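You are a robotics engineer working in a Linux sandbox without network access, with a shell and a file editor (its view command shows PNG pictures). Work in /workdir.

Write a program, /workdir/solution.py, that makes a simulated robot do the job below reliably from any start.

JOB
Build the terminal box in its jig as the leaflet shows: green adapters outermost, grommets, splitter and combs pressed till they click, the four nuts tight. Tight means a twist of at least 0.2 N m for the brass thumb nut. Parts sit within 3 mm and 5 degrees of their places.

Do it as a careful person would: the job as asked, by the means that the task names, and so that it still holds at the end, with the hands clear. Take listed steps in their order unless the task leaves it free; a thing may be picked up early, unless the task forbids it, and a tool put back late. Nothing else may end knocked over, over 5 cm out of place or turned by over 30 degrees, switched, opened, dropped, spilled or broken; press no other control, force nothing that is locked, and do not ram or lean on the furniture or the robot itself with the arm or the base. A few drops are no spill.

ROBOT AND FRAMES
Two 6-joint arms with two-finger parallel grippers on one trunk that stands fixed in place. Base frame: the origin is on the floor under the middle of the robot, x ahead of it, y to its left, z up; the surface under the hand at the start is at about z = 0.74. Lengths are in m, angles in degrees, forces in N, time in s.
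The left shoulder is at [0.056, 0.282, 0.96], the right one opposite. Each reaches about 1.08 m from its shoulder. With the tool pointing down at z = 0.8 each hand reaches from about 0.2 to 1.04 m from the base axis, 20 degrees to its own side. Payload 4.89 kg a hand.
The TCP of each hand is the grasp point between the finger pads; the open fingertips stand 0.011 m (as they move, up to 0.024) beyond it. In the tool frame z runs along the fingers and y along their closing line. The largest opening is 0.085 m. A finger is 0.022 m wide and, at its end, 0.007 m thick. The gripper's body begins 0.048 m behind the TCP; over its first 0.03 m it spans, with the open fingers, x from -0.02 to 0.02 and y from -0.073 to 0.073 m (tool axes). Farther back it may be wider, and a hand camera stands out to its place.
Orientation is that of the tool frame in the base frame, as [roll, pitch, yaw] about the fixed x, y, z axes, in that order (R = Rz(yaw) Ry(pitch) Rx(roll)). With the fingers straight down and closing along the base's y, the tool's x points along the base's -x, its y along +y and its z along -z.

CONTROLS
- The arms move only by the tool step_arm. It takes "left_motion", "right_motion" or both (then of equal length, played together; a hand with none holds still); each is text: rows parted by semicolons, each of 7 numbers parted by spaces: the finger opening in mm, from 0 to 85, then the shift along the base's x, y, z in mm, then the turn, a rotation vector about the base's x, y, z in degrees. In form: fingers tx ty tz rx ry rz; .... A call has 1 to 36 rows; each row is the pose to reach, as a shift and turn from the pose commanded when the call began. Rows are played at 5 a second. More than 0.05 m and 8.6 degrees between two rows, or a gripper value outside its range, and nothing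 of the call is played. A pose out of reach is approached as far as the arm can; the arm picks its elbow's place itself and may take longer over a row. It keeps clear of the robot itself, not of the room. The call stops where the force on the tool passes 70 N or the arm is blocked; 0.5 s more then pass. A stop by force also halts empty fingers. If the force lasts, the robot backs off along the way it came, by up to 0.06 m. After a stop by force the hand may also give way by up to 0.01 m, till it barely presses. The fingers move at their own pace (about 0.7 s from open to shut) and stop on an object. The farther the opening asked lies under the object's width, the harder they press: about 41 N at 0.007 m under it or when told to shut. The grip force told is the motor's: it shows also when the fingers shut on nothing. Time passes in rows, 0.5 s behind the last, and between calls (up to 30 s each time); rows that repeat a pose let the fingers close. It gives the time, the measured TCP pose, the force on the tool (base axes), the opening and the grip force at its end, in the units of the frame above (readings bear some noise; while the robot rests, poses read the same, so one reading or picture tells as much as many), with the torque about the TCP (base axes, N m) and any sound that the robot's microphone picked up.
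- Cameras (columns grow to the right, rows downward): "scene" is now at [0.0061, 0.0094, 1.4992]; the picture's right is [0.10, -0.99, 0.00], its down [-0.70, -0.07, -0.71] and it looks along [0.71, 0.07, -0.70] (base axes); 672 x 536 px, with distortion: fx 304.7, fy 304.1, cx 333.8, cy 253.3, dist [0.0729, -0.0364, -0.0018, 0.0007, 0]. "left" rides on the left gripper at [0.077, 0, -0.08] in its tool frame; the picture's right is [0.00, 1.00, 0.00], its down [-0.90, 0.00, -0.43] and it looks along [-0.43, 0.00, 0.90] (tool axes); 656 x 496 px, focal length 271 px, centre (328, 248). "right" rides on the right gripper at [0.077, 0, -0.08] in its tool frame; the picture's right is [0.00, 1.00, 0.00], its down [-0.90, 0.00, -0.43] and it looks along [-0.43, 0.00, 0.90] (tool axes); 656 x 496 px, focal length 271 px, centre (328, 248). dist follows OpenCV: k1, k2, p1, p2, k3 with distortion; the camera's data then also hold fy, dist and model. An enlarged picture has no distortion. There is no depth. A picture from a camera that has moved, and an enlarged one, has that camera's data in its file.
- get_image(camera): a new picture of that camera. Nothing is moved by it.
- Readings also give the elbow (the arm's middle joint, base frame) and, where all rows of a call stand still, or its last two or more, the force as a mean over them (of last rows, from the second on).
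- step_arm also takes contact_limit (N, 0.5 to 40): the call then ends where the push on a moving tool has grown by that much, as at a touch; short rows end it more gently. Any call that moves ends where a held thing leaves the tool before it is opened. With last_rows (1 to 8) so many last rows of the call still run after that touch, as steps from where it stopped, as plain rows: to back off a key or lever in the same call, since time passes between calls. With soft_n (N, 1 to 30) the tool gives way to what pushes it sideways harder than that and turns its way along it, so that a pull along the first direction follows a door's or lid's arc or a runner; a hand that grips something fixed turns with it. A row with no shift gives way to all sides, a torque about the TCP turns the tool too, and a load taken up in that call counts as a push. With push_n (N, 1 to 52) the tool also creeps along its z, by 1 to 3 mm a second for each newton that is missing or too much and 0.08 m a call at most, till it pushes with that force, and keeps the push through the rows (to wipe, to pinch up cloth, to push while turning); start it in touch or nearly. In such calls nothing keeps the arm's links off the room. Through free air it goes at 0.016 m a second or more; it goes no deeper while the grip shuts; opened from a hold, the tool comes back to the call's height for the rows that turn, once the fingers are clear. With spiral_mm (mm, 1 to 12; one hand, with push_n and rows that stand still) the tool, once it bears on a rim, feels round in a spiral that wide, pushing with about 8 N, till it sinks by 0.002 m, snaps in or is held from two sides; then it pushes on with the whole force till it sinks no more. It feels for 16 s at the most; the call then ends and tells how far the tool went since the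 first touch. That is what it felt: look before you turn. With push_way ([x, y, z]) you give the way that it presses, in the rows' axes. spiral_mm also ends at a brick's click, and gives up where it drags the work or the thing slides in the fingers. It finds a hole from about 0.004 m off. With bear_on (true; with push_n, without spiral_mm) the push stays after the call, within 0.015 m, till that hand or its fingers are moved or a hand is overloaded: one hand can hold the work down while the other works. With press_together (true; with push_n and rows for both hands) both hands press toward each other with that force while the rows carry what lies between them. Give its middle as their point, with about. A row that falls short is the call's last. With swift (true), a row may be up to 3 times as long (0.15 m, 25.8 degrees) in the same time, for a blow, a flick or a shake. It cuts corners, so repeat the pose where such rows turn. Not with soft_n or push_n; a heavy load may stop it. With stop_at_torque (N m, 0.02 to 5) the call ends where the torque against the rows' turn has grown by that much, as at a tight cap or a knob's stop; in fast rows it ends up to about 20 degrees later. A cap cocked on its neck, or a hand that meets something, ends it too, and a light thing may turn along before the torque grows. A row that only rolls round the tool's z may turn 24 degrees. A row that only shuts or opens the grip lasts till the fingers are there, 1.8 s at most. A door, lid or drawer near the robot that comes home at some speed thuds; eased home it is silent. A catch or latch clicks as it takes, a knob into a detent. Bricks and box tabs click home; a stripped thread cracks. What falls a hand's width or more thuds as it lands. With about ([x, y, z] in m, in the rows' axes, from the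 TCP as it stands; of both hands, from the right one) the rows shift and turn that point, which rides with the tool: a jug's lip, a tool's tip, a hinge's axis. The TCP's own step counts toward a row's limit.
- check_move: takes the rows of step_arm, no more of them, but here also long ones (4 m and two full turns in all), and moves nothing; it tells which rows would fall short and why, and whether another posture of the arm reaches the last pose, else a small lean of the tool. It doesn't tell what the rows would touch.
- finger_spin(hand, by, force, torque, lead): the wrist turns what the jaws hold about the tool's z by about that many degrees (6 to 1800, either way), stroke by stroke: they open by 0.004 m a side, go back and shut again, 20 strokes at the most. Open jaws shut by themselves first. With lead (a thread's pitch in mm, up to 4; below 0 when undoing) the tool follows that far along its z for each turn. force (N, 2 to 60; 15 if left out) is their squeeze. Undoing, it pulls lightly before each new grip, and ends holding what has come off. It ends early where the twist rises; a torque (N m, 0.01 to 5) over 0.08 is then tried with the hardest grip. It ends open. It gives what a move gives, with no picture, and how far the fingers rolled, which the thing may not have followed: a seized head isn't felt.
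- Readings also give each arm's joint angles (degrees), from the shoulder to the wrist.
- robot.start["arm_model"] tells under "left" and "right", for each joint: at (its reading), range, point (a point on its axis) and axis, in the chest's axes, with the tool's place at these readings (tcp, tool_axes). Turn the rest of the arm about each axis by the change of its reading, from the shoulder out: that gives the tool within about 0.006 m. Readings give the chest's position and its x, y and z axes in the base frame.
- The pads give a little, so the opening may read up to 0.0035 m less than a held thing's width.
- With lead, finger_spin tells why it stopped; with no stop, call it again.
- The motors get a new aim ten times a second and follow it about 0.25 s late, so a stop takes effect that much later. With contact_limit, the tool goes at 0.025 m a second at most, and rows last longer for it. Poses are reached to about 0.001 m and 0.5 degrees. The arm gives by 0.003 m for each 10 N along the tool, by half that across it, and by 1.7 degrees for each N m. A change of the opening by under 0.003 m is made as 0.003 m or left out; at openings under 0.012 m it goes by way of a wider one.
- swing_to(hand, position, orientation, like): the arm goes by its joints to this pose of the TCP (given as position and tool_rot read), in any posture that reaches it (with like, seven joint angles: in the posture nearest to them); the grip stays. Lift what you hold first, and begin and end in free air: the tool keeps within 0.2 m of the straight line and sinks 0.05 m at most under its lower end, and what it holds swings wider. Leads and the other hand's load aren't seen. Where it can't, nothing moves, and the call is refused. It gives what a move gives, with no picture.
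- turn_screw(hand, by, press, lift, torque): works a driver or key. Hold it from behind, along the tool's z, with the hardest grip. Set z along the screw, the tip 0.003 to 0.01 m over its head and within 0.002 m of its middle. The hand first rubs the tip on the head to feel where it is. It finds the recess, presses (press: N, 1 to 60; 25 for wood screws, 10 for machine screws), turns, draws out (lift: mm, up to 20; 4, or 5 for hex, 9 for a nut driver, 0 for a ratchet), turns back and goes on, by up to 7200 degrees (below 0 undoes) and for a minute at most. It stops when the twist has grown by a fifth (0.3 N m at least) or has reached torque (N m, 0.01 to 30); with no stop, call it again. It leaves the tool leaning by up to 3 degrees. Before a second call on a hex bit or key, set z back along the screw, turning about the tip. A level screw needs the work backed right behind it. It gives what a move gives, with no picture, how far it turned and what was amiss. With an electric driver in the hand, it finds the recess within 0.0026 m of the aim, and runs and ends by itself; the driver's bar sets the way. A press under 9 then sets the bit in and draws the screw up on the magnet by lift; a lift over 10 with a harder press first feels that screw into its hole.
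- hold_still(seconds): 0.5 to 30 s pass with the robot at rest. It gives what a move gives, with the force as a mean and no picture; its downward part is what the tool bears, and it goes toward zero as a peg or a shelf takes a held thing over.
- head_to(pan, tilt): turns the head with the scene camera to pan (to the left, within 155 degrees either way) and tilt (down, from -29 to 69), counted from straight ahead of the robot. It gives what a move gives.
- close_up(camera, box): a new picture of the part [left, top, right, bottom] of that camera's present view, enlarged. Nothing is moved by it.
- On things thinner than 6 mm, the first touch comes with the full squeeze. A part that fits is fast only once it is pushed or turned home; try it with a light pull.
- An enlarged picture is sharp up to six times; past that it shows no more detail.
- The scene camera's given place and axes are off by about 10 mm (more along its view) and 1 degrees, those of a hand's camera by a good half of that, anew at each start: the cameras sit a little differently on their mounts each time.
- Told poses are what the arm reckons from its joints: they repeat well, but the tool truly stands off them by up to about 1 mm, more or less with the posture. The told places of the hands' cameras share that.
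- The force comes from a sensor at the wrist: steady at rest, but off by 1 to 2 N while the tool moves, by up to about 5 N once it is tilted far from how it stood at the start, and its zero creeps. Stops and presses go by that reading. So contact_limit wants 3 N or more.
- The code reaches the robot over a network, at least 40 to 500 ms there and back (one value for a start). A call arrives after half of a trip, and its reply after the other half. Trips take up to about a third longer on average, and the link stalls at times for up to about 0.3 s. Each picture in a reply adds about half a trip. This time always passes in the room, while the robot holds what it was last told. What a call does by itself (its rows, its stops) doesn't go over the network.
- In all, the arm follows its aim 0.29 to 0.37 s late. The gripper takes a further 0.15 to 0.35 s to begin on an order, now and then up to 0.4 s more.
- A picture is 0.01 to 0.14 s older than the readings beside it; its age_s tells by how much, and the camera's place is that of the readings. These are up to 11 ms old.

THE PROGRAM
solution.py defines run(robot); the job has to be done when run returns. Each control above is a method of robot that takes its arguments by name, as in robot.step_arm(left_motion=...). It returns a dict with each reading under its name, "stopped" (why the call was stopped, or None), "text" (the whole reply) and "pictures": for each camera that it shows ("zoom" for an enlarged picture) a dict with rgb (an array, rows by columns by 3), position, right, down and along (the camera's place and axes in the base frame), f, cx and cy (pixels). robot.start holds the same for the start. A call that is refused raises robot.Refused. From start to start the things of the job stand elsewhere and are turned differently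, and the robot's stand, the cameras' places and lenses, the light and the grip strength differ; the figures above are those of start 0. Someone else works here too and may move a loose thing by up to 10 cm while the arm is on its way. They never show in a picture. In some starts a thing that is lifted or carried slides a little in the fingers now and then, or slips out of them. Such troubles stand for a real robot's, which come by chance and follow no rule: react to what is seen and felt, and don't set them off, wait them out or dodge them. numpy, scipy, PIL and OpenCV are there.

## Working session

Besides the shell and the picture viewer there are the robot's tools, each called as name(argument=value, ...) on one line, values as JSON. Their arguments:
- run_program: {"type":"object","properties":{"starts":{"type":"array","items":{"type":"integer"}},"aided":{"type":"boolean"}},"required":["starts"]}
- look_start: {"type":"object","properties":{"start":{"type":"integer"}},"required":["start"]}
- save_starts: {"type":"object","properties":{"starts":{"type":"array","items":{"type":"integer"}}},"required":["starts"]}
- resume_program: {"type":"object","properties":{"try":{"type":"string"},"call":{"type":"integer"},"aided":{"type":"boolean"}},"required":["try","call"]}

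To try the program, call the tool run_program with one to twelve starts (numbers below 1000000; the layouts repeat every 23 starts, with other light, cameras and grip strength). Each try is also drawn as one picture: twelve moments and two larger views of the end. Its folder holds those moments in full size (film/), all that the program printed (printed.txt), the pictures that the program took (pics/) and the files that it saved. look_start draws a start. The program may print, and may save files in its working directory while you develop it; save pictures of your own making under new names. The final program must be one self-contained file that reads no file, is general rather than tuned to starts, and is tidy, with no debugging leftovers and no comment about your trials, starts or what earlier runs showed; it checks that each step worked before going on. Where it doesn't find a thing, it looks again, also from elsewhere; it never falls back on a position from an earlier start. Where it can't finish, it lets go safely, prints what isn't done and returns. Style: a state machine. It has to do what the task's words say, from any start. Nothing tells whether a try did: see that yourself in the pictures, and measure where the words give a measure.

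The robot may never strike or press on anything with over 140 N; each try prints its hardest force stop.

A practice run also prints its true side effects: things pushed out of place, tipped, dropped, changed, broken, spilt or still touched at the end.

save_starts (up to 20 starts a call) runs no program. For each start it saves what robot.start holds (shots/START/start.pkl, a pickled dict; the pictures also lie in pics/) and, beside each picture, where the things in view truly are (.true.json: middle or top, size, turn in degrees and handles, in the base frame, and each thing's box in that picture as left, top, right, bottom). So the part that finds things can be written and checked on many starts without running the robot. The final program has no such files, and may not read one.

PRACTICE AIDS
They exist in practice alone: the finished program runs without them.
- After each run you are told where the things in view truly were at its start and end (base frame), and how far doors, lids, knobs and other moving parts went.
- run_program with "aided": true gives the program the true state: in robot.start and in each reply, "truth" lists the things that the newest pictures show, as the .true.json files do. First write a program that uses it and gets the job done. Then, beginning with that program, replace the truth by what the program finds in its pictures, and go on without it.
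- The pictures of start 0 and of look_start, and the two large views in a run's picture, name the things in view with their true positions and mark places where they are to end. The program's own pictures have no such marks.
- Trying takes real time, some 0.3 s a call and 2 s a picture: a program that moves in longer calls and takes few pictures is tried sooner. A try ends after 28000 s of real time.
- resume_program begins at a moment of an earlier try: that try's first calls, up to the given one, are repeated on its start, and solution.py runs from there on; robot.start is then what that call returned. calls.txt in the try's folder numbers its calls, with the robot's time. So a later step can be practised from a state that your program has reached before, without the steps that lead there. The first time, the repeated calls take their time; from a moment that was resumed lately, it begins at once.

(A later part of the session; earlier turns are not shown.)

```bash
cd /workdir && wc -l src/*.py dev/*.py && cat build.sh && cat src/00_head.py src/10_geometry.py
```

```text
    11 src/00_head.py
   176 src/10_geometry.py
    96 src/15_models.py
    70 src/17_kinds.py
   112 src/20_vision.py
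   173 src/25_finding.py
   198 src/30_arm.py
   203 src/40_bench.py
   101 src/45_measuring.py
   268 src/50_job.py
    21 dev/ba.py
    24 dev/ba2.py
    37 dev/ba3.py
    15 dev/cal0.py
    14 dev/cal1.py
    50 dev/common.py
     6 dev/ed.py
    22 dev/edges.py
    13 dev/fing.py
   115 dev/hooks.py
    21 dev/house.py
    32 dev/house2.py
    50 dev/lib0.py
    19 dev/lv.py
    15 dev/p5.py
    28 dev/parts.py
    21 dev/show.py
    17 dev/side.py
    28 dev/sum.py
    16 dev/survey.py
    34 dev/survey2.py
     7 dev/survey3.py
    33 dev/t_plan.py
    19 dev/t_survey.py
    34 dev/tri.py
    79 dev/tune.py
     9 dev/v1.py
  2187 total
#!/bin/bash
# ./build.sh [dev [extra python]]
cd /workdir; cat src/*.py > solution.py
if [ "$1" = dev ]; then cat dev/hooks.py >> solution.py; echo "$2" >> solution.py; fi
python3 -m py_compile solution.py
import enum
import functools
import itertools
import math
from collections import namedtuple

import cv2
import numpy as np
from scipy.spatial import ConvexHull
from scipy.spatial.transform import Rotation

# ---------------------------------------------------------------------------------------------------------------------
# Poses and solid models
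# ---------------------------------------------------------------------------------------------------------------------

MM = 0.001
UP = np.array([0.0, 0.0, 1.0])


def shift(x=0.0, y=0.0, z=0.0):
    pose = np.eye(4)
    pose[:3, 3] = x, y, z
    return pose


def turn(axis, degrees):
    c, s = math.cos(math.radians(degrees)), math.sin(math.radians(degrees))
    i, j = {"x": (1, 2), "y": (2, 0), "z": (0, 1)}[axis]
    pose = np.eye(4)
    pose[i, i], pose[i, j], pose[j, i], pose[j, j] = c, -s, s, c
    return pose


def inverse(pose):
    back = np.eye(4)
    back[:3, :3] = pose[:3, :3].T
    back[:3, 3] = -back[:3, :3] @ pose[:3, 3]
    return back


def nudge(six):
    """The pose of a shift in mm and a rotation vector in degrees."""
    pose = shift(*(np.asarray(six[:3]) * MM))
    pose[:3, :3] = cv2.Rodrigues(np.radians(np.asarray(six[3:], float)))[0]
    return pose


def about(point, pose):
    """The same turn and shift, made about a point."""
    return shift(*point) @ pose @ shift(*-np.asarray(point))


def difference(pose, base):
    """The six numbers that nudge base into pose, in base's own axes."""
    step = inverse(base) @ pose
    return np.r_[step[:3, 3] / MM, Rotation.from_matrix(step[:3, :3]).as_rotvec(degrees=True)]


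def carry(pose, points):
    return np.asarray(points) @ pose[:3, :3].T + pose[:3, 3]


def unit(vector):
    return vector / max(np.linalg.norm(vector), 1e-12)


def heading(pose):
    return math.degrees(math.atan2(pose[1, 0], pose[0, 0]))


def tilt(pose):
    return math.degrees(math.atan2(math.hypot(pose[0, 2], pose[1, 2]), pose[2, 2]))


def wrap(degrees, period=360.0):
    return (degrees + period / 2) % period - period / 2


def ring(radius, count=24, x=0.0, y=0.0):
    angles = np.arange(count) * 2 * math.pi / count
    return np.c_[x + radius * np.cos(angles), y + radius * np.sin(angles)]


def outline(length, width, radius=0.0, x=0.0, y=0.0):
    """A rectangle, with rounded corners if a radius is given."""
    points = []
    for quarter, (sx, sy) in enumerate([(1, 1), (-1, 1), (-1, -1), (1, -1)]):
        angles = (quarter + np.linspace(0, 1, 5 if radius else 1)) * math.pi / 2
        points.append(np.c_[x + sx * (length / 2 - radius) + radius * np.cos(angles),
                            y + sy * (width / 2 - radius) + radius * np.sin(angles)])
    return np.vstack(points)


def level(polygon, z):
    return np.c_[polygon, np.full(len(polygon), float(z))]


def prism(polygon, low, high):
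    return np.vstack([level(polygon, low), level(polygon, high)])


def block(x0, x1, y0, y1, z0, z1, top=0.0, foot=0.0):
    """The corners of a box whose upper and lower edges may be bevelled."""
    return np.vstack([level(outline(abs(x1 - x0) - 2 * inset, abs(y1 - y0) - 2 * inset, 0, (x0 + x1) / 2, (y0 + y1) / 2), z)
                      for inset, z in {(foot, z0), (0, z0 + foot), (0, z1 - top), (top, z1)}])


def rod(radius, z0, z1, top=0.0, foot=0.0, x=0.0, y=0.0):
    """The corners of an upright cylinder whose upper and lower edges may be bevelled."""
    return np.vstack([level(ring(radius - inset, 24, x, y), z)
                      for inset, z in {(foot, z0), (0, z0 + foot), (0, z1 - top), (top, z1)}])


class Shape:
    """Convex solids and closed lines drawn on their faces, given in mm; kept in metres as points along their edges."""

    def __init__(self, solids, lines=(), spacing=1.5):
        self.solids = [corners * MM for corners in solids]
        self.corners = np.vstack(self.solids)
        self.low, self.high = self.corners.min(0), self.corners.max(0)
        self.middle, self.radius = (self.low + self.high) / 2, np.linalg.norm(self.high - self.low) / 2
        self.spacing = spacing * MM
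        edges, planes = [], []
        for number, corners in enumerate(solids):
            hull = ConvexHull(corners * MM)
            planes.append(np.unique(hull.equations.round(7), axis=0))
            for face, neighbours in enumerate(hull.neighbors):
                for far, other in enumerate(neighbours):
                    one, two = hull.equations[face, :3], hull.equations[other, :3]
                    if face < other and one @ two < 0.9999:
                        a, b = hull.points[np.delete(hull.simplices[face], far)]
                        edges.append((a, b, one, two, one @ two < 0.8, number))
        for line in lines:
            normal = unit(np.cross(line, np.roll(line, -1, axis=0)).sum(0))
            edges += [(a * MM, b * MM, normal, normal, True, -1) for a, b in zip(line, np.roll(line, -1, axis=0))]
        self.planes = np.vstack(planes)
        self.first_plane = np.cumsum([0] + [len(p) for p in planes[:-1]])
        rows = []
        for index, (a, b, one, two, crease, number) in enumerate(edges):
            length = np.linalg.norm(b - a)
            count = max(1, round(length / self.spacing))
            rows += [np.r_[a + (b - a) * (k + 0.5) / count, (b - a) / length, one, two, crease, number,
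                           length / count / self.spacing, index] for k in range(count)]
        rows = np.array(rows)
        own = rows[:, 13:14] == np.arange(len(solids))
        rows = rows[(rows[:, 13] < 0) | np.all((self.gaps(rows[:, :3]) > 2e-5) | own, axis=1)]
        self.points, self.tangents, self.one, self.two = (rows[:, k:k + 3] for k in (0, 3, 6, 9))
        self.crease, self.share, self.edge = rows[:, 12] > 0, rows[:, 14], rows[:, 15].astype(int)

    def gaps(self, points):
        """How far each point lies outside each solid."""
        return np.maximum.reduceat(points @ self.planes[:, :3].T + self.planes[:, 3], self.first_plane, axis=1)

    def hides(self, eye, points, margin=0.0):
        """Which of the points are hidden from the eye by this shape, grown by the margin."""
        normals, offsets = self.planes[:, :3], self.planes[:, 3] - margin + 5e-5
        at_eye = normals @ eye + offsets
        rise = points @ normals.T + offsets - at_eye
        where = -at_eye / np.where(np.abs(rise) < 1e-12, 1e-12, rise)
        enters = np.maximum.reduceat(np.where(rise < -1e-12, where, 0.0), self.first_plane, axis=1)
        leaves = np.minimum.reduceat(np.where(rise < -1e-12, 1.0, where), self.first_plane, axis=1)
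        return np.any(np.maximum(enters, 0.0) < np.minimum(leaves, 1.0), axis=1)

    def facing(self, eye):
        """The numbers of the edge points that show from the eye, and which of them lie on an outline."""
        toward = eye - self.points
        one, two = (self.one * toward).sum(1) > 0, (self.two * toward).sum(1) > 0
        chosen = np.flatnonzero((one != two) | (one & two & self.crease))
        chosen = chosen[~self.hides(eye, self.points[chosen])]
        return chosen, (one != two)[chosen]


def clearance(shape, pose, obstacles, enough=0.03):
    """The gap between a shape and the nearest of the obstacles, each a (shape, pose), if less than enough."""
    least = enough
    for other, other_pose in obstacles:
        step = inverse(other_pose) @ pose
        if np.linalg.norm(carry(step, shape.middle) - other.middle) < shape.radius + other.radius + least:
            for one, two, between in ((shape, other, step), (other, shape, inverse(step))):
                points = carry(between, one.points)
                points = points[np.all((points > two.low - least) & (points < two.high + least), axis=1)]
                least = min(least, two.gaps(points).min()) if len(points) else least
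    return least


def lowest(shape, pose):
    return carry(pose, shape.corners)[:, 2].min()
```

```bash
cd /workdir && cat src/15_models.py src/17_kinds.py
```

```text
# ---------------------------------------------------------------------------------------------------------------------
# The housing, the parts and the hand (mm). The housing's x points to its adapter end, its y to its back.
# ---------------------------------------------------------------------------------------------------------------------

TABLE = 0.74
BOTH = (-1, 1)
STUDS = [(x, y) for x, y in ((-70, -80), (70, 80), (70, -80), (-70, 80))]


def housing_shape():
    rim = outline(208, 138, 6)
    solids = [prism(np.vstack([rim[s * rim[:, 1] > 0], [[-104, 60 * s], [104, 60 * s]]]), 0, 42) for s in BOTH]
    solids += [block(95, 104, -60, 60, 0, 42), block(-104, -95, -60, 60, 0, 18), block(-95, 95, -60, 60, 0, 4)]
    solids += [block(-104, -95, a, b, 18, 42) for a, b in ((-60, -39), (-17, 17), (39, 60))]
    solids += [block(-95, 95, 60 * s, 63 * s, 41, 46, 0.8) for s in BOTH] + [block(95, 98, -60, 60, 41, 46, 0.8)]
    solids += [block(-98, -95, a, b, 41, 46, 0.8) for a, b in ((-60, -43), (-13, 13), (43, 60))]
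    solids += [rod(3, 10, 48, 1, 0, x, -13) for x in (-58, 34)] + [block(x - 8, x + 8, -38, 12, 2, 12, 1) for x in (-58, 34)]
    solids += [block(-63, 3, 29, 47, 3, 27), rod(12.6, 3, 21, 0, 0, 26, 39)]
    solids += [block(x, x + 4.1, y + 5.4 * s, y + 9.5 * s, 3, 30) for x in (60, 67.9) for y in (-45, -15, 15, 45) for s in BOTH]
    solids += [block(60, 72, a, b, 3, 30) for a, b in ((-60, -54.5), (-35.5, -24.5), (-5.5, 5.5), (24.5, 35.5), (54.5, 60))]
    solids += [rod(3, 40, 67, 1, 0, x, y) for x, y in STUDS]
    solids += [block(x - 11, x + 11, y - 11, y + 11, 0, 42, 2) for x, y in STUDS]
    return Shape(solids, [level(outline(60.6, 12.6, 0, -30, 38), 26), level(ring(9.6, 24, 26, 39), 21)], 2.0)


def plate(length, width, height):
    return prism(outline(length, width, 6), 0, height)


def cassette_shape():
    end = outline(112, 56, 6)
    solids = [prism(np.vstack([end[s * end[:, 0] > 0], [[40 * s, -28], [40 * s, 28]]]), 0, 12) for s in BOTH]
    solids += [block(-40, 40, 25 * s, 28 * s, 0, 12) for s in BOTH]
    solids += [block(-40, 40, -25, 25, 0, 2), block(-22.4, 22.4, -13.4, 13.4, 1, 5.2)]
    return Shape(solids, [level(ring(3.6, 16, 46 * s), 12) for s in BOTH])


def gasket_shape():
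    rim = outline(208, 138, 6)
    solids = [prism(np.vstack([rim[s * rim[:, 1] > 0], [[-104, 63.5 * s], [104, 63.5 * s]]]), 0, 7.7) for s in BOTH]
    return Shape(solids + [block(98.5 * s, 104 * s, -63.5, 63.5, 0, 7.7) for s in BOTH], spacing=3.0)


def cover_shape():
    solids = [plate(208, 138, 8), block(-33, 33, -7, 7, 5, 26, 3)]
    solids += [block(x - 11, x + 11, y * 60 / 80, y * 91 / 80, 0, 8) for x, y in STUDS]
    return Shape(solids, [level(ring(3.65, 16, x, y), 8) for x, y in STUDS], 3.0)


HOUSING = housing_shape()
JIG = Shape([block(105 * sx, 120 * sx, 44 * sy, 85 * sy, 0, 14) for sx in BOTH for sy in BOTH]
            + [block(82 * sx, 105 * sx, 70 * sy, 85 * sy, 0, 14) for sx in BOTH for sy in BOTH], spacing=20)
ADAPTER = Shape([block(-13.7, 13.7, -5, 5, 0, 26, 1.2, 1.2), block(-1.5, 1.5, -9, 9, 0, 26, 1, 1)], spacing=0.8)
GROMMET = Shape([block(a, b, -half, half, 0, 23.55, 0, 1.25) for a, b, half in ((-9, -4.85, 14), (-4.85, 4.85, 10.6), (4.85, 9, 14))],
                spacing=0.8)
CAPSULE = Shape([rod(9, 0, 38, 1.2, 1.2)], spacing=1.0)
SPLITTER = Shape([block(-30, 30, -6, 6, 0, 20.9, 0, 1.1)], [np.array([[x, -6, z] for x, z in outline(40, 10, 0, 0, 14)])], 1.0)
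CASSETTE = cassette_shape()
COMB = Shape([block(-19.9, 19.9, -11, 11, 0, 7.2, 0, 0.9), block(-19.5, 19.5, -9.85, 9.85, 6, 8)], spacing=1.0)
LID = Shape([plate(112, 56, 8)], [level(ring(3.6, 16, 46 * s), 8) for s in BOTH])
GASKET = gasket_shape()
COVER = cover_shape()
NUT = Shape([rod(12.4, 6, 15, 0.85), rod(7.2, 0, 7)], [level(ring(3.3, 16), 15)], 1.0)


def fingertip(opening):
    """How far the fingertips stand beyond the TCP."""
    return math.sqrt(57.5 ** 2 - (opening / 2 - 5.5) ** 2) - 33.2


def pads(opening):
    tip = fingertip(opening)
    side = np.vstack([outline(22, 9, 4.4, 0, tip - 4.5), [[-11, tip - 37.5], [11, tip - 37.5]]])
    return [np.array([[x, s * (opening / 2 + y), z] for x, z in side for y in (0, 6.4)]) for s in BOTH]


@functools.lru_cache(maxsize=None)
def finger_shape(opening):
    """The fingers in the tool's frame, at an opening in whole mm."""
    tip, half, solids = fingertip(opening), opening / 2, pads(opening)
    for s in BOTH:
        solids.append(np.array([[x, s * y, z] for x in (-7, 7) for y, z in (
            (half + 3, tip - 2), (half + 8, tip - 2), (half + 13.5, tip - 9), (half + 13.5, tip - 38), (half + 3, tip - 38))]))
        solids.append(np.array([[x, s * y, z] for x in (-14, 14) for y, z in (
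            (half, tip - 38), (half + 15, tip - 35), (half + 32, tip - 56), (max(half + 32, 62), -85), (10, -85))]))
    return Shape(solids, spacing=10)


@functools.lru_cache(maxsize=None)
def hand_shape(opening):
    """The fingers with the gripper's body and its camera."""
    body = [block(-42, 42, -46, 46, -260, -96), block(-32, 32, -46, 46, -96, -58), block(-61, -30, -29, 29, -129, -80)]
    camera = np.array([[x, y, z] for y in (-28, 28) for x, z in ((60, -88), (92, -77), (108, -110), (84, -129), (30, -129), (30, -100))])
    return Shape([solid / MM for solid in finger_shape(opening).solids] + body + [camera], spacing=3.0)


def resting(shape, turns):
    """The pose in which a shape, turned so, lies on the ground with its middle over the origin."""
    pose = functools.reduce(np.matmul, [turn(*one) for one in turns], np.eye(4))
    x, y, _ = carry(pose, shape.middle)
    return shift(-x, -y, -lowest(shape, pose)) @ pose


# Where an upright part can be gripped: the fingertips' middle, the heading of the closing line, and the width.
Pinch = namedtuple("Pinch", "x y z heading width")


class Kind:
    """A sort of part. Its rests are the ways it can lie; the first so many are usual, the others follow a fall."""

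    def __init__(self, name, shape, tints, pinches, rests=([],), usual=1, round_=False, reversible=False, labelled=False):
        self.name, self.shape, self.tints, self.pinches = name, shape, tints, [Pinch(*one) for one in pinches]
        self.rests, self.usual = [resting(shape, turns) for turns in rests], usual
        self.round, self.reversible, self.labelled = round_, reversible, labelled
        self.yaws = range(0, 360, 30) if round_ else (0,) if labelled else (0, 180)


class Thing:
    """A loose part. Its rivals are other poses that would look much the same from afar."""

    def __init__(self, kind, pose, score=1.0, rivals=()):
        self.kind, self.pose, self.score, self.rivals = kind, pose, score, rivals

    @property
    def middle(self):
        return carry(self.pose, self.kind.shape.middle)

    @property
    def upright(self):
        return tilt(self.pose) < 20


ADAPTER_PINCHES = [(0, 0, 8, 0, 27.4), (0, 0, 3, 90, 18)]
CASSETTE_PINCHES = [(0, 0, 3, 90, 56)] + [(x, 0, 4.5, 90, 56) for x in (23, -23)] + [(x, 0, 2, 90, 56) for x in (38, -38)]
GASKET_PINCHES = [(x, y, z, 90 * (abs(y) > 60), 5.5) for z in (1.5, 4.6) for sx, sy in ((1, 1), (-1, -1))
                  for x, y in ((0, 66.25 * sy), (101.25 * sx, 28), (101.25 * sx, -28), (60, 66.25 * sy), (-60, 66.25 * sy))]
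KINDS = {kind.name: kind for kind in [
    Kind("grommet", GROMMET, dict(dark=1, pale=0.4), [(0, 0, 6, 0, 18), (0, 0, 3, 90, 28)], [[("y", 90)], [], [("x", 90)], [("x", 180)]]),
    Kind("green adapter", ADAPTER, dict(green=1, dark=0.4, pale=0.2), ADAPTER_PINCHES, reversible=True),
    Kind("blue adapter", ADAPTER, dict(blue=1, dark=0.4), ADAPTER_PINCHES, reversible=True),
    Kind("capsule", CAPSULE, dict(orange=1, red=0.6, yellow=0.7, pale=0.3), [(0, 0, 24, 0, 18)], round_=True, reversible=True),
    Kind("splitter", SPLITTER, dict(pale=1, dark=0.6), [(0, 0, 9, 0, 60), (0, 0, 3, 90, 12)], [[("x", -90)], []], labelled=True),
    Kind("white cassette", CASSETTE, dict(pale=1, dark=0.1), CASSETTE_PINCHES),
    Kind("yellow cassette", CASSETTE, dict(yellow=1, pale=0.2), CASSETTE_PINCHES),
    Kind("comb", COMB, dict(pale=1, dark=0.45), [(0, 0, 3.8, 90, 22), (0, 0, 3.8, 0, 40), (0, 0, 1.5, 90, 22), (0, 0, 1.5, 0, 40)]),
    Kind("lid", LID, dict(red=1, pale=0.2), [(x, 0, 1.5, 90, 56) for x in (0, 20, -20, 38, -38)]),
    Kind("gasket", GASKET, dict(red=1, orange=1, pale=0.6, dark=0.2), GASKET_PINCHES),
    Kind("cover", COVER, dict(pale=1, dark=0.1), [(0, 0, 10, 90, 14)]),
    Kind("nut", NUT, dict(yellow=1, pale=0.85, dark=0.15), [(0, 0, 4, 0, 24.6)], round_=True),
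]}

# The leaflet's steps: the part, its seat in the housing, the height at which it first meets the housing, and what follows.
Step = namedtuple("Step", "kind seat entry finish")
STEPS = [Step(KINDS[name], shift(x * MM, y * MM, z * MM), entry * MM, finish) for name, x, y, z, entry, finish in [
    ("grommet", -99.5, -28, 18, 46, "press"), ("grommet", -99.5, 28, 18, 46, "press"),
    ("green adapter", 66, -45, 14, 30, None), ("blue adapter", 66, -15, 14, 30, None),
    ("blue adapter", 66, 15, 14, 30, None), ("green adapter", 66, 45, 14, 30, None),
    ("capsule", 26, 39, 4, 21, None), ("splitter", -30, 38, 20, 27, "press"),
    ("white cassette", -12, -13, 12, 48, None), ("comb", -12, -13, 14, 17.2, "press"),
    ("yellow cassette", -12, -13, 24, 48, None), ("comb", -12, -13, 26, 29.2, "press"),
    ("lid", -12, -13, 36, 48, None), ("gasket", 0, 0, 42, 46, None), ("cover", 0, 0, 50, 67, None),
    *[("nut", x, y, 58, 67, "thread") for x, y in STUDS]]]
```

```bash
cd /workdir && cat src/20_vision.py src/25_finding.py
```

```text
# ---------------------------------------------------------------------------------------------------------------------
# Fitting models to the edges in pictures
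# ---------------------------------------------------------------------------------------------------------------------

class Picture:
    """A picture with its lens, and the pose and opening of the hand that took it."""

    def __init__(self, data, tool, opening):
        self.rgb, self.tool, self.opening = data["rgb"], tool, opening
        self.focal, self.centre = data["f"], np.array([data["cx"], data["cy"]]) - 0.5
        self.size = np.array(self.rgb.shape[1::-1])
        self.smooth = cv2.GaussianBlur(np.sqrt(self.rgb.astype(np.float32) + 4) * 16, (0, 0), 0.8)

    def pixels(self, points):
        """Where points given in the camera's frame appear."""
        return points[..., :2] / np.maximum(points[..., 2:], 1e-3) * self.focal + self.centre

    def rays(self, pixels):
        return np.c_[(np.asarray(pixels, float) - self.centre) / self.focal, np.ones(len(pixels))]

    def shows(self, pixels, border=3):
        return np.all((pixels > border) & (pixels < self.size - 1 - border), axis=-1)

    def steps(self, pixels, normals, reach):
        """The strength of the colour step at half-pixel offsets along each normal."""
        offsets = np.arange(-2 * reach - 1, 2 * reach + 2) / 2
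        profile = 0.0
        for aside in (-1.5, 0.0, 1.5):
            middle = pixels + aside * normals[:, ::-1] * [1, -1]
            spots = (middle[:, None] + offsets[:, None] * normals[:, None]).astype(np.float32)
            profile = profile + cv2.remap(self.smooth, spots, None, cv2.INTER_CUBIC, borderMode=cv2.BORDER_REPLICATE) / 3
        return offsets[1:-1], np.linalg.norm(profile[:, 2:] - profile[:, :-2], axis=2) / math.sqrt(3)


class Sight:
    """One shape in one picture. pose(x) is its pose in the camera's frame; screens are (shape, pose) that may hide it."""

    def __init__(self, picture, shape, pose, screens=()):
        self.picture, self.shape, self.pose, self.screens = picture, shape, pose, screens

    def choose(self, x):
        pose = self.pose(x)
        chosen, outer = self.shape.facing(inverse(pose)[:3, 3])
        seen = carry(pose, self.shape.points[chosen])
        keep = self.picture.shows(self.picture.pixels(seen)) & (seen[:, 2] > 0.02)
        for screen, screen_pose in self.screens:
            back = inverse(screen_pose)
            keep[keep] = ~screen.hides(back[:3, 3], carry(back, seen[keep]))
        self.chosen, self.outer = chosen[keep], outer[keep]

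    def project(self, x):
        return self.picture.pixels(carry(self.pose(x), self.shape.points[self.chosen]))

    def measure(self, x, reach_mm):
        """Per edge point: pixel, normal, offset to the likeliest edge in pixels, its clarity, and pixels per mm."""
        pose, picture = self.pose(x), self.picture
        seen = carry(pose, self.shape.points[self.chosen])
        pixels = picture.pixels(seen)
        along = picture.pixels(seen + self.shape.tangents[self.chosen] @ pose[:3, :3].T * MM) - pixels
        scale = picture.focal * MM / seen[:, 2]
        length = np.linalg.norm(along, axis=1) + 1e-9
        normals = along[:, ::-1] * [1, -1] / length[:, None]
        reach = np.maximum(reach_mm * scale, 1.5)
        offsets, strength = picture.steps(pixels, normals, int(np.clip(1.5 * np.median(reach), 3, 60)))
        before, here, after = strength[:, :-2], strength[:, 1:-1], strength[:, 2:]
        clarity = here ** 2 / (here ** 2 + 4.0 ** 2)
        score = ((here > before) & (here >= after)) * clarity * here ** 0.5
        best = np.argmax(score * np.exp(-(offsets[1:-1] / reach[:, None]) ** 2), axis=1)
        rows = np.arange(len(best))
        before, here, after = before[rows, best], here[rows, best], after[rows, best]
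        offset = offsets[1:-1][best] + 0.25 * np.clip((after - before) / (2 * here - before - after + 1e-6), -1, 1)
        weight = self.shape.share[self.chosen] * np.minimum(1.0, length / scale)
        return pixels, normals, offset, clarity[rows, best] * (score[rows, best] > 0), weight, scale


Fit = namedtuple("Fit", "x support supports seen evidence")


def fit(sights, spread, reaches=(4, 2, 1, 0.5), start=None):
    """Finds the numbers x, each expected within its spread of zero, that lay the shapes' edges on the pictures' edges.

    support is the share of the visible edges that were found, supports that in each sight, and seen their length in mm.
    evidence weighs one reading of a picture against another: edges found closely, less those that should have shown.
    """
    spread = np.asarray(spread, float)
    free = np.flatnonzero(spread > 0)
    x = np.zeros(len(spread)) if start is None else np.array(start, float)
    prior = np.diag(spread[free] ** -2.0)
    found, total, evidence = np.zeros((3, len(sights)))
    for reach, first in itertools.product(reaches, (True, False, False)):
        normal, pull = prior.copy(), -prior @ x[free]
        for number, sight in enumerate(sights):
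            if first:
                sight.choose(x)
            found[number] = total[number] = evidence[number] = 0.0
            if len(sight.chosen):
                pixels, normals, offset, clarity, weight, scale = sight.measure(x, reach)
                slopes = np.array([((sight.project(x + 0.01 * np.eye(len(x))[k]) - pixels) * normals).sum(1) / 0.01
                                   for k in free]).T
                weight = weight * sight.shape.spacing / MM
                noise = np.hypot(0.5, 0.2 * scale)
                trust = weight * clarity / noise ** 2 / 4 / (1 + (offset / np.maximum(0.4 * reach * scale, 0.5)) ** 2)
                normal += slopes.T @ (slopes * trust[:, None])
                pull += slopes.T @ (trust * offset)
                found[number] = weight @ (clarity * np.exp(-(offset / np.maximum(0.45 * scale, 1.1)) ** 2))
                total[number] = weight.sum()
                close = clarity * np.exp(-(offset / np.maximum(0.25 * scale, 1.1)) ** 2)
                evidence[number] = weight @ (close - (1 - close) * np.where(sight.outer, 1.0, 0.3))
        x[free] += np.linalg.solve(normal, pull)
    return Fit(x, found.sum() / (total.sum() + 1e-9), found / (total + 1e-9), total.sum(), evidence.sum())




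# ---------------------------------------------------------------------------------------------------------------------
# Finding things by their tint and outline
# ---------------------------------------------------------------------------------------------------------------------

TINTS = ["table", "pale", "dark", "blue", "green", "yellow", "orange", "red"]
TABLE_CHROMA = np.array([-0.22, 0.19])


def colour_of(rgb):
    """Red against green, blue against green, and brightness, all as logarithms."""
    logs = np.log(np.asarray(rgb, np.float32) + 12)
    return np.stack([logs[..., 0] - logs[..., 1], logs[..., 2] - logs[..., 1], logs.mean(-1)], -1)


def table_colour(picture):
    colours = colour_of(picture.rgb[:picture.size[1] * 3 // 5]).reshape(-1, 3)
    return np.median(colours[(colours[:, 1] - colours[:, 0] > 0.25) & (colours[:, 1] > 0.06)], axis=0)


def tint_map(picture, table):
    """For each pixel, the number of its tint. The table's colour serves as the white balance."""
    colours = colour_of(cv2.GaussianBlur(picture.rgb, (0, 0), 0.7)) - table
    chroma, light = colours[..., :2] + TABLE_CHROMA, colours[..., 2]
    strength = np.linalg.norm(chroma, axis=-1) / np.linalg.norm(TABLE_CHROMA)
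    hue = np.degrees(np.arctan2(chroma[..., 1], chroma[..., 0]))
    bluish, greyish = (hue > 70) & (hue < 170), strength < 0.55
    rules = {"dark": (light < -0.45) & greyish | (light < -0.9) & (strength < 1.3), "pale": greyish,
             "blue": bluish & (strength > 1.55), "table": bluish, "green": np.abs(hue) > 125, "yellow": hue < -57, "orange": hue < -22}
    return np.select(list(rules.values()), [TINTS.index(name) for name in rules], TINTS.index("red"))


def silhouette(picture, shape, pose, window=None, scale=1.0):
    """The pixels that a shape covers, within a window (left, top, width, height) of the picture shrunk by scale."""
    left, top, width, height = window or (0, 0, *picture.size)
    mask = np.zeros((round(height * scale), round(width * scale)), np.uint8)
    for solid in shape.solids:
        seen = carry(pose, solid)
        if seen[:, 2].max() > 0.02:
            pixels = (picture.pixels(np.maximum(seen, [-9, -9, 0.01])) - (left, top) + 0.5) * scale - 0.5
            cv2.fillConvexPoly(mask, cv2.convexHull(np.round(pixels * 8).astype(np.int32)), 1, shift=3)
    return mask > 0


def grown(mask, pixels):
    disc = cv2.getStructuringElement(cv2.MORPH_ELLIPSE, (2 * abs(round(pixels)) + 1,) * 2)
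    return (cv2.dilate if pixels > 0 else cv2.erode)(mask.astype(np.uint8), disc) > 0


def middle_of(mask):
    return np.argwhere(mask).mean(0)[::-1]


def on_plane(picture, camera, pixels, height):
    """The points at this height that show at these pixels."""
    rays = picture.rays(pixels) @ camera[:3, :3].T
    return camera[:3, 3] + rays * ((height - camera[2, 3]) / np.minimum(rays[:, 2:], -0.05))


class Patch:
    """A connected piece of a picture that isn't table, cut out with some margin and shrunk to a handy size."""

    def __init__(self, picture, camera, mask, hidden):
        left, top, width, height = cv2.boundingRect(mask.astype(np.uint8))
        pad = max(width, height) // 2 + 3
        self.picture, self.camera, self.back = picture, camera, inverse(camera)
        self.window = (left - pad, top - pad, width + 2 * pad, height + 2 * pad)
        self.scale = min(2.0, 130 / max(self.window[2:]))
        self.mask, self.open = self.cut(mask), self.cut(~hidden)
        self.pixel, self.whole = middle_of(mask), (grown(mask, 2) & hidden).sum() < 0.15 * (grown(mask, 2) & ~mask).sum()

    def cut(self, mask):
        left, top, width, height = self.window
        edge = (self.scale - 1) / 2
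        warp = np.array([[self.scale, 0, edge - left * self.scale], [0, self.scale, edge - top * self.scale]])
        return cv2.warpAffine(mask.astype(np.float32), warp, (round(width * self.scale), round(height * self.scale))) > 0.5

    def drawn(self, shape, pose):
        """How well the shape at this pose covers the patch, and the pixels where it would show."""
        whole = silhouette(self.picture, shape, self.back @ pose, self.window, self.scale)
        shown = whole & self.open
        overlap = (shown & self.mask).sum() / max((shown | self.mask).sum(), 1)
        return overlap * (shown.sum() / max(whole.sum(), 1)) ** 0.35, shown

    def match(self, shape, rest, yaw, floor):
        """The overlap and the pose of the shape, lying so, when its middle is put on the patch's."""
        height = floor + carry(rest, shape.corners)[:, 2].max() / 2
        aim = self.pixel
        for _ in range(3):
            x, y, _ = on_plane(self.picture, self.camera, [aim], height)[0]
            pose = shift(x, y, floor) @ turn("z", yaw) @ rest
            overlap, shown = self.drawn(shape, pose)
            if not shown.any() or not self.mask.any():
                break
            aim = aim + (middle_of(self.mask) - middle_of(shown)) / self.scale
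        return overlap, pose

    def best_match(self, shape, rest, floor, yaws):
        best, pose = max((self.match(shape, rest, yaw, floor) for yaw in yaws), key=lambda one: one[0])
        for size in (4, 4, 2, 2, 1):
            for axis, sign in itertools.product((0, 1, 5) if len(yaws) > 1 else (0, 1), BOTH):
                place = shift(*(pose @ inverse(rest))[:3, 3])
                other = place @ nudge(np.eye(6)[axis] * sign * size) @ inverse(place) @ pose
                overlap = self.drawn(shape, other)[0]
                if overlap > best:
                    best, pose = overlap, other
        return best, pose


class Overview:
    """A picture sorted into table, patches on it, and what lies beyond it or behind the screens."""

    def __init__(self, picture, camera, table, screens):
        self.picture, self.camera, self.tints = picture, camera, tint_map(picture, table)
        self.per_mm = picture.focal * MM / (camera[2, 3] - TABLE)
        _, labels, stats, _ = cv2.connectedComponentsWithStats(grown(self.tints == 0, -2).astype(np.uint8))
        large = np.flatnonzero(stats[1:, 4] > 0.15 * stats[1:, 4].max(initial=0)) + 1
        beyond = np.ones(self.tints.shape, np.uint8)
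        self.rim = np.zeros((0, 2))
        if len(large):
            self.rim = cv2.convexHull(cv2.findNonZero(np.isin(labels, large).astype(np.uint8)))[:, 0]
            cv2.fillConvexPoly(beyond, self.rim, 0)
        self.hidden = beyond > 0
        self.hidden[[0, -1]] = self.hidden[:, [0, -1]] = True
        for shape, pose in screens:
            self.hidden |= grown(silhouette(picture, shape, pose), 1 + 2 * self.per_mm)

    def patches(self, narrowest=0.0):
        """Each patch, without its pieces that are narrower than so many mm, and the share of each tint in it."""
        mask = grown(grown((self.tints > 0) & ~self.hidden, 1 + self.per_mm / 2), -1 - self.per_mm / 2) & ~self.hidden
        if narrowest:
            mask &= grown(grown(mask, -narrowest * self.per_mm / 2), (narrowest / 2 + 15) * self.per_mm)
        count, labels, stats, _ = cv2.connectedComponentsWithStats(mask.astype(np.uint8))
        for label in range(1, count):
            if stats[label, 4] > 60 * self.per_mm ** 2:
                piece = labels == label
                core = grown(piece, -1) if grown(piece, -1).sum() > 0.3 * piece.sum() else piece
                shares = np.bincount(self.tints[core], minlength=len(TINTS))[1:]
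                yield Patch(self.picture, self.camera, piece, self.hidden), dict(zip(TINTS[1:], shares / max(shares.sum(), 1)))

    def things(self, kinds, known, any_rest):
        """The best reading of each patch as a known thing or a part of one of these kinds, and whether it shows whole."""
        for patch, shares in self.patches():
            tinted = {kind: sum(min(shares[name], most) for name, most in kind.tints.items()) for kind in kinds}
            readings = [Thing(thing.kind, thing.pose, 1.05 * patch.drawn(thing.kind.shape, thing.pose)[0] * tinted[thing.kind])
                        for thing in known if thing.kind in tinted]
            for kind in kinds:
                for rest in kind.rests if any_rest else kind.rests[:kind.usual]:
                    if tinted[kind] > 0.4 and patch.match(kind.shape, rest, 0, TABLE)[0] > (0.2 if kind.shape.radius < 0.1 else 0.0):
                        yaws = [0] if kind.round and abs(rest[2, 2]) > 0.9 else range(0, 180, 12)
                        overlap, pose = patch.best_match(kind.shape, rest, TABLE, yaws)
                        readings.append(Thing(kind, pose, overlap * tinted[kind] * (1.0 if rest is kind.rests[0] else 0.97)))
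            best = max(readings, key=lambda thing: thing.score, default=None)
            if best:
                best.rivals = [one.pose for one in readings if one is not best and one.kind is best.kind and one.score > 0.8 * best.score]
                yield best, patch.whole

    def foot_points(self, housing):
        """Points behind the housing, in its frame, where the bare table ends at something wide and pale."""
        x, y = np.meshgrid(np.arange(-0.4, 0.4, 0.01), np.arange(0.17, 0.37, 0.002), indexing="ij")
        pixels = self.picture.pixels(carry(inverse(self.camera) @ housing, np.stack([x, y, 0 * x], -1)))
        columns, rows = np.clip(pixels.round().astype(int), 0, self.picture.size - 1).transpose(2, 0, 1)
        tints = np.where(self.hidden[rows, columns], -1, self.tints[rows, columns])
        runs = np.lib.stride_tricks.sliding_window_view(tints, 18, axis=1)
        ends = np.all(runs[..., :3] == 0, -1) & np.all(runs[..., 3:] > 0, -1) & ((runs == 1).sum(-1) > 6)
        return np.c_[x[:, 3:-14][ends], y[:, 3:-14][ends]]

    def is_gone(self, thing):
        """Whether bare table shows where the thing should be."""
        covered = silhouette(self.picture, thing.kind.shape, inverse(self.camera) @ thing.pose)
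        shown = covered & ~self.hidden
        return shown.sum() > max(0.5 * covered.sum(), 20) and (self.tints[shown] == 0).mean() > 0.8
```

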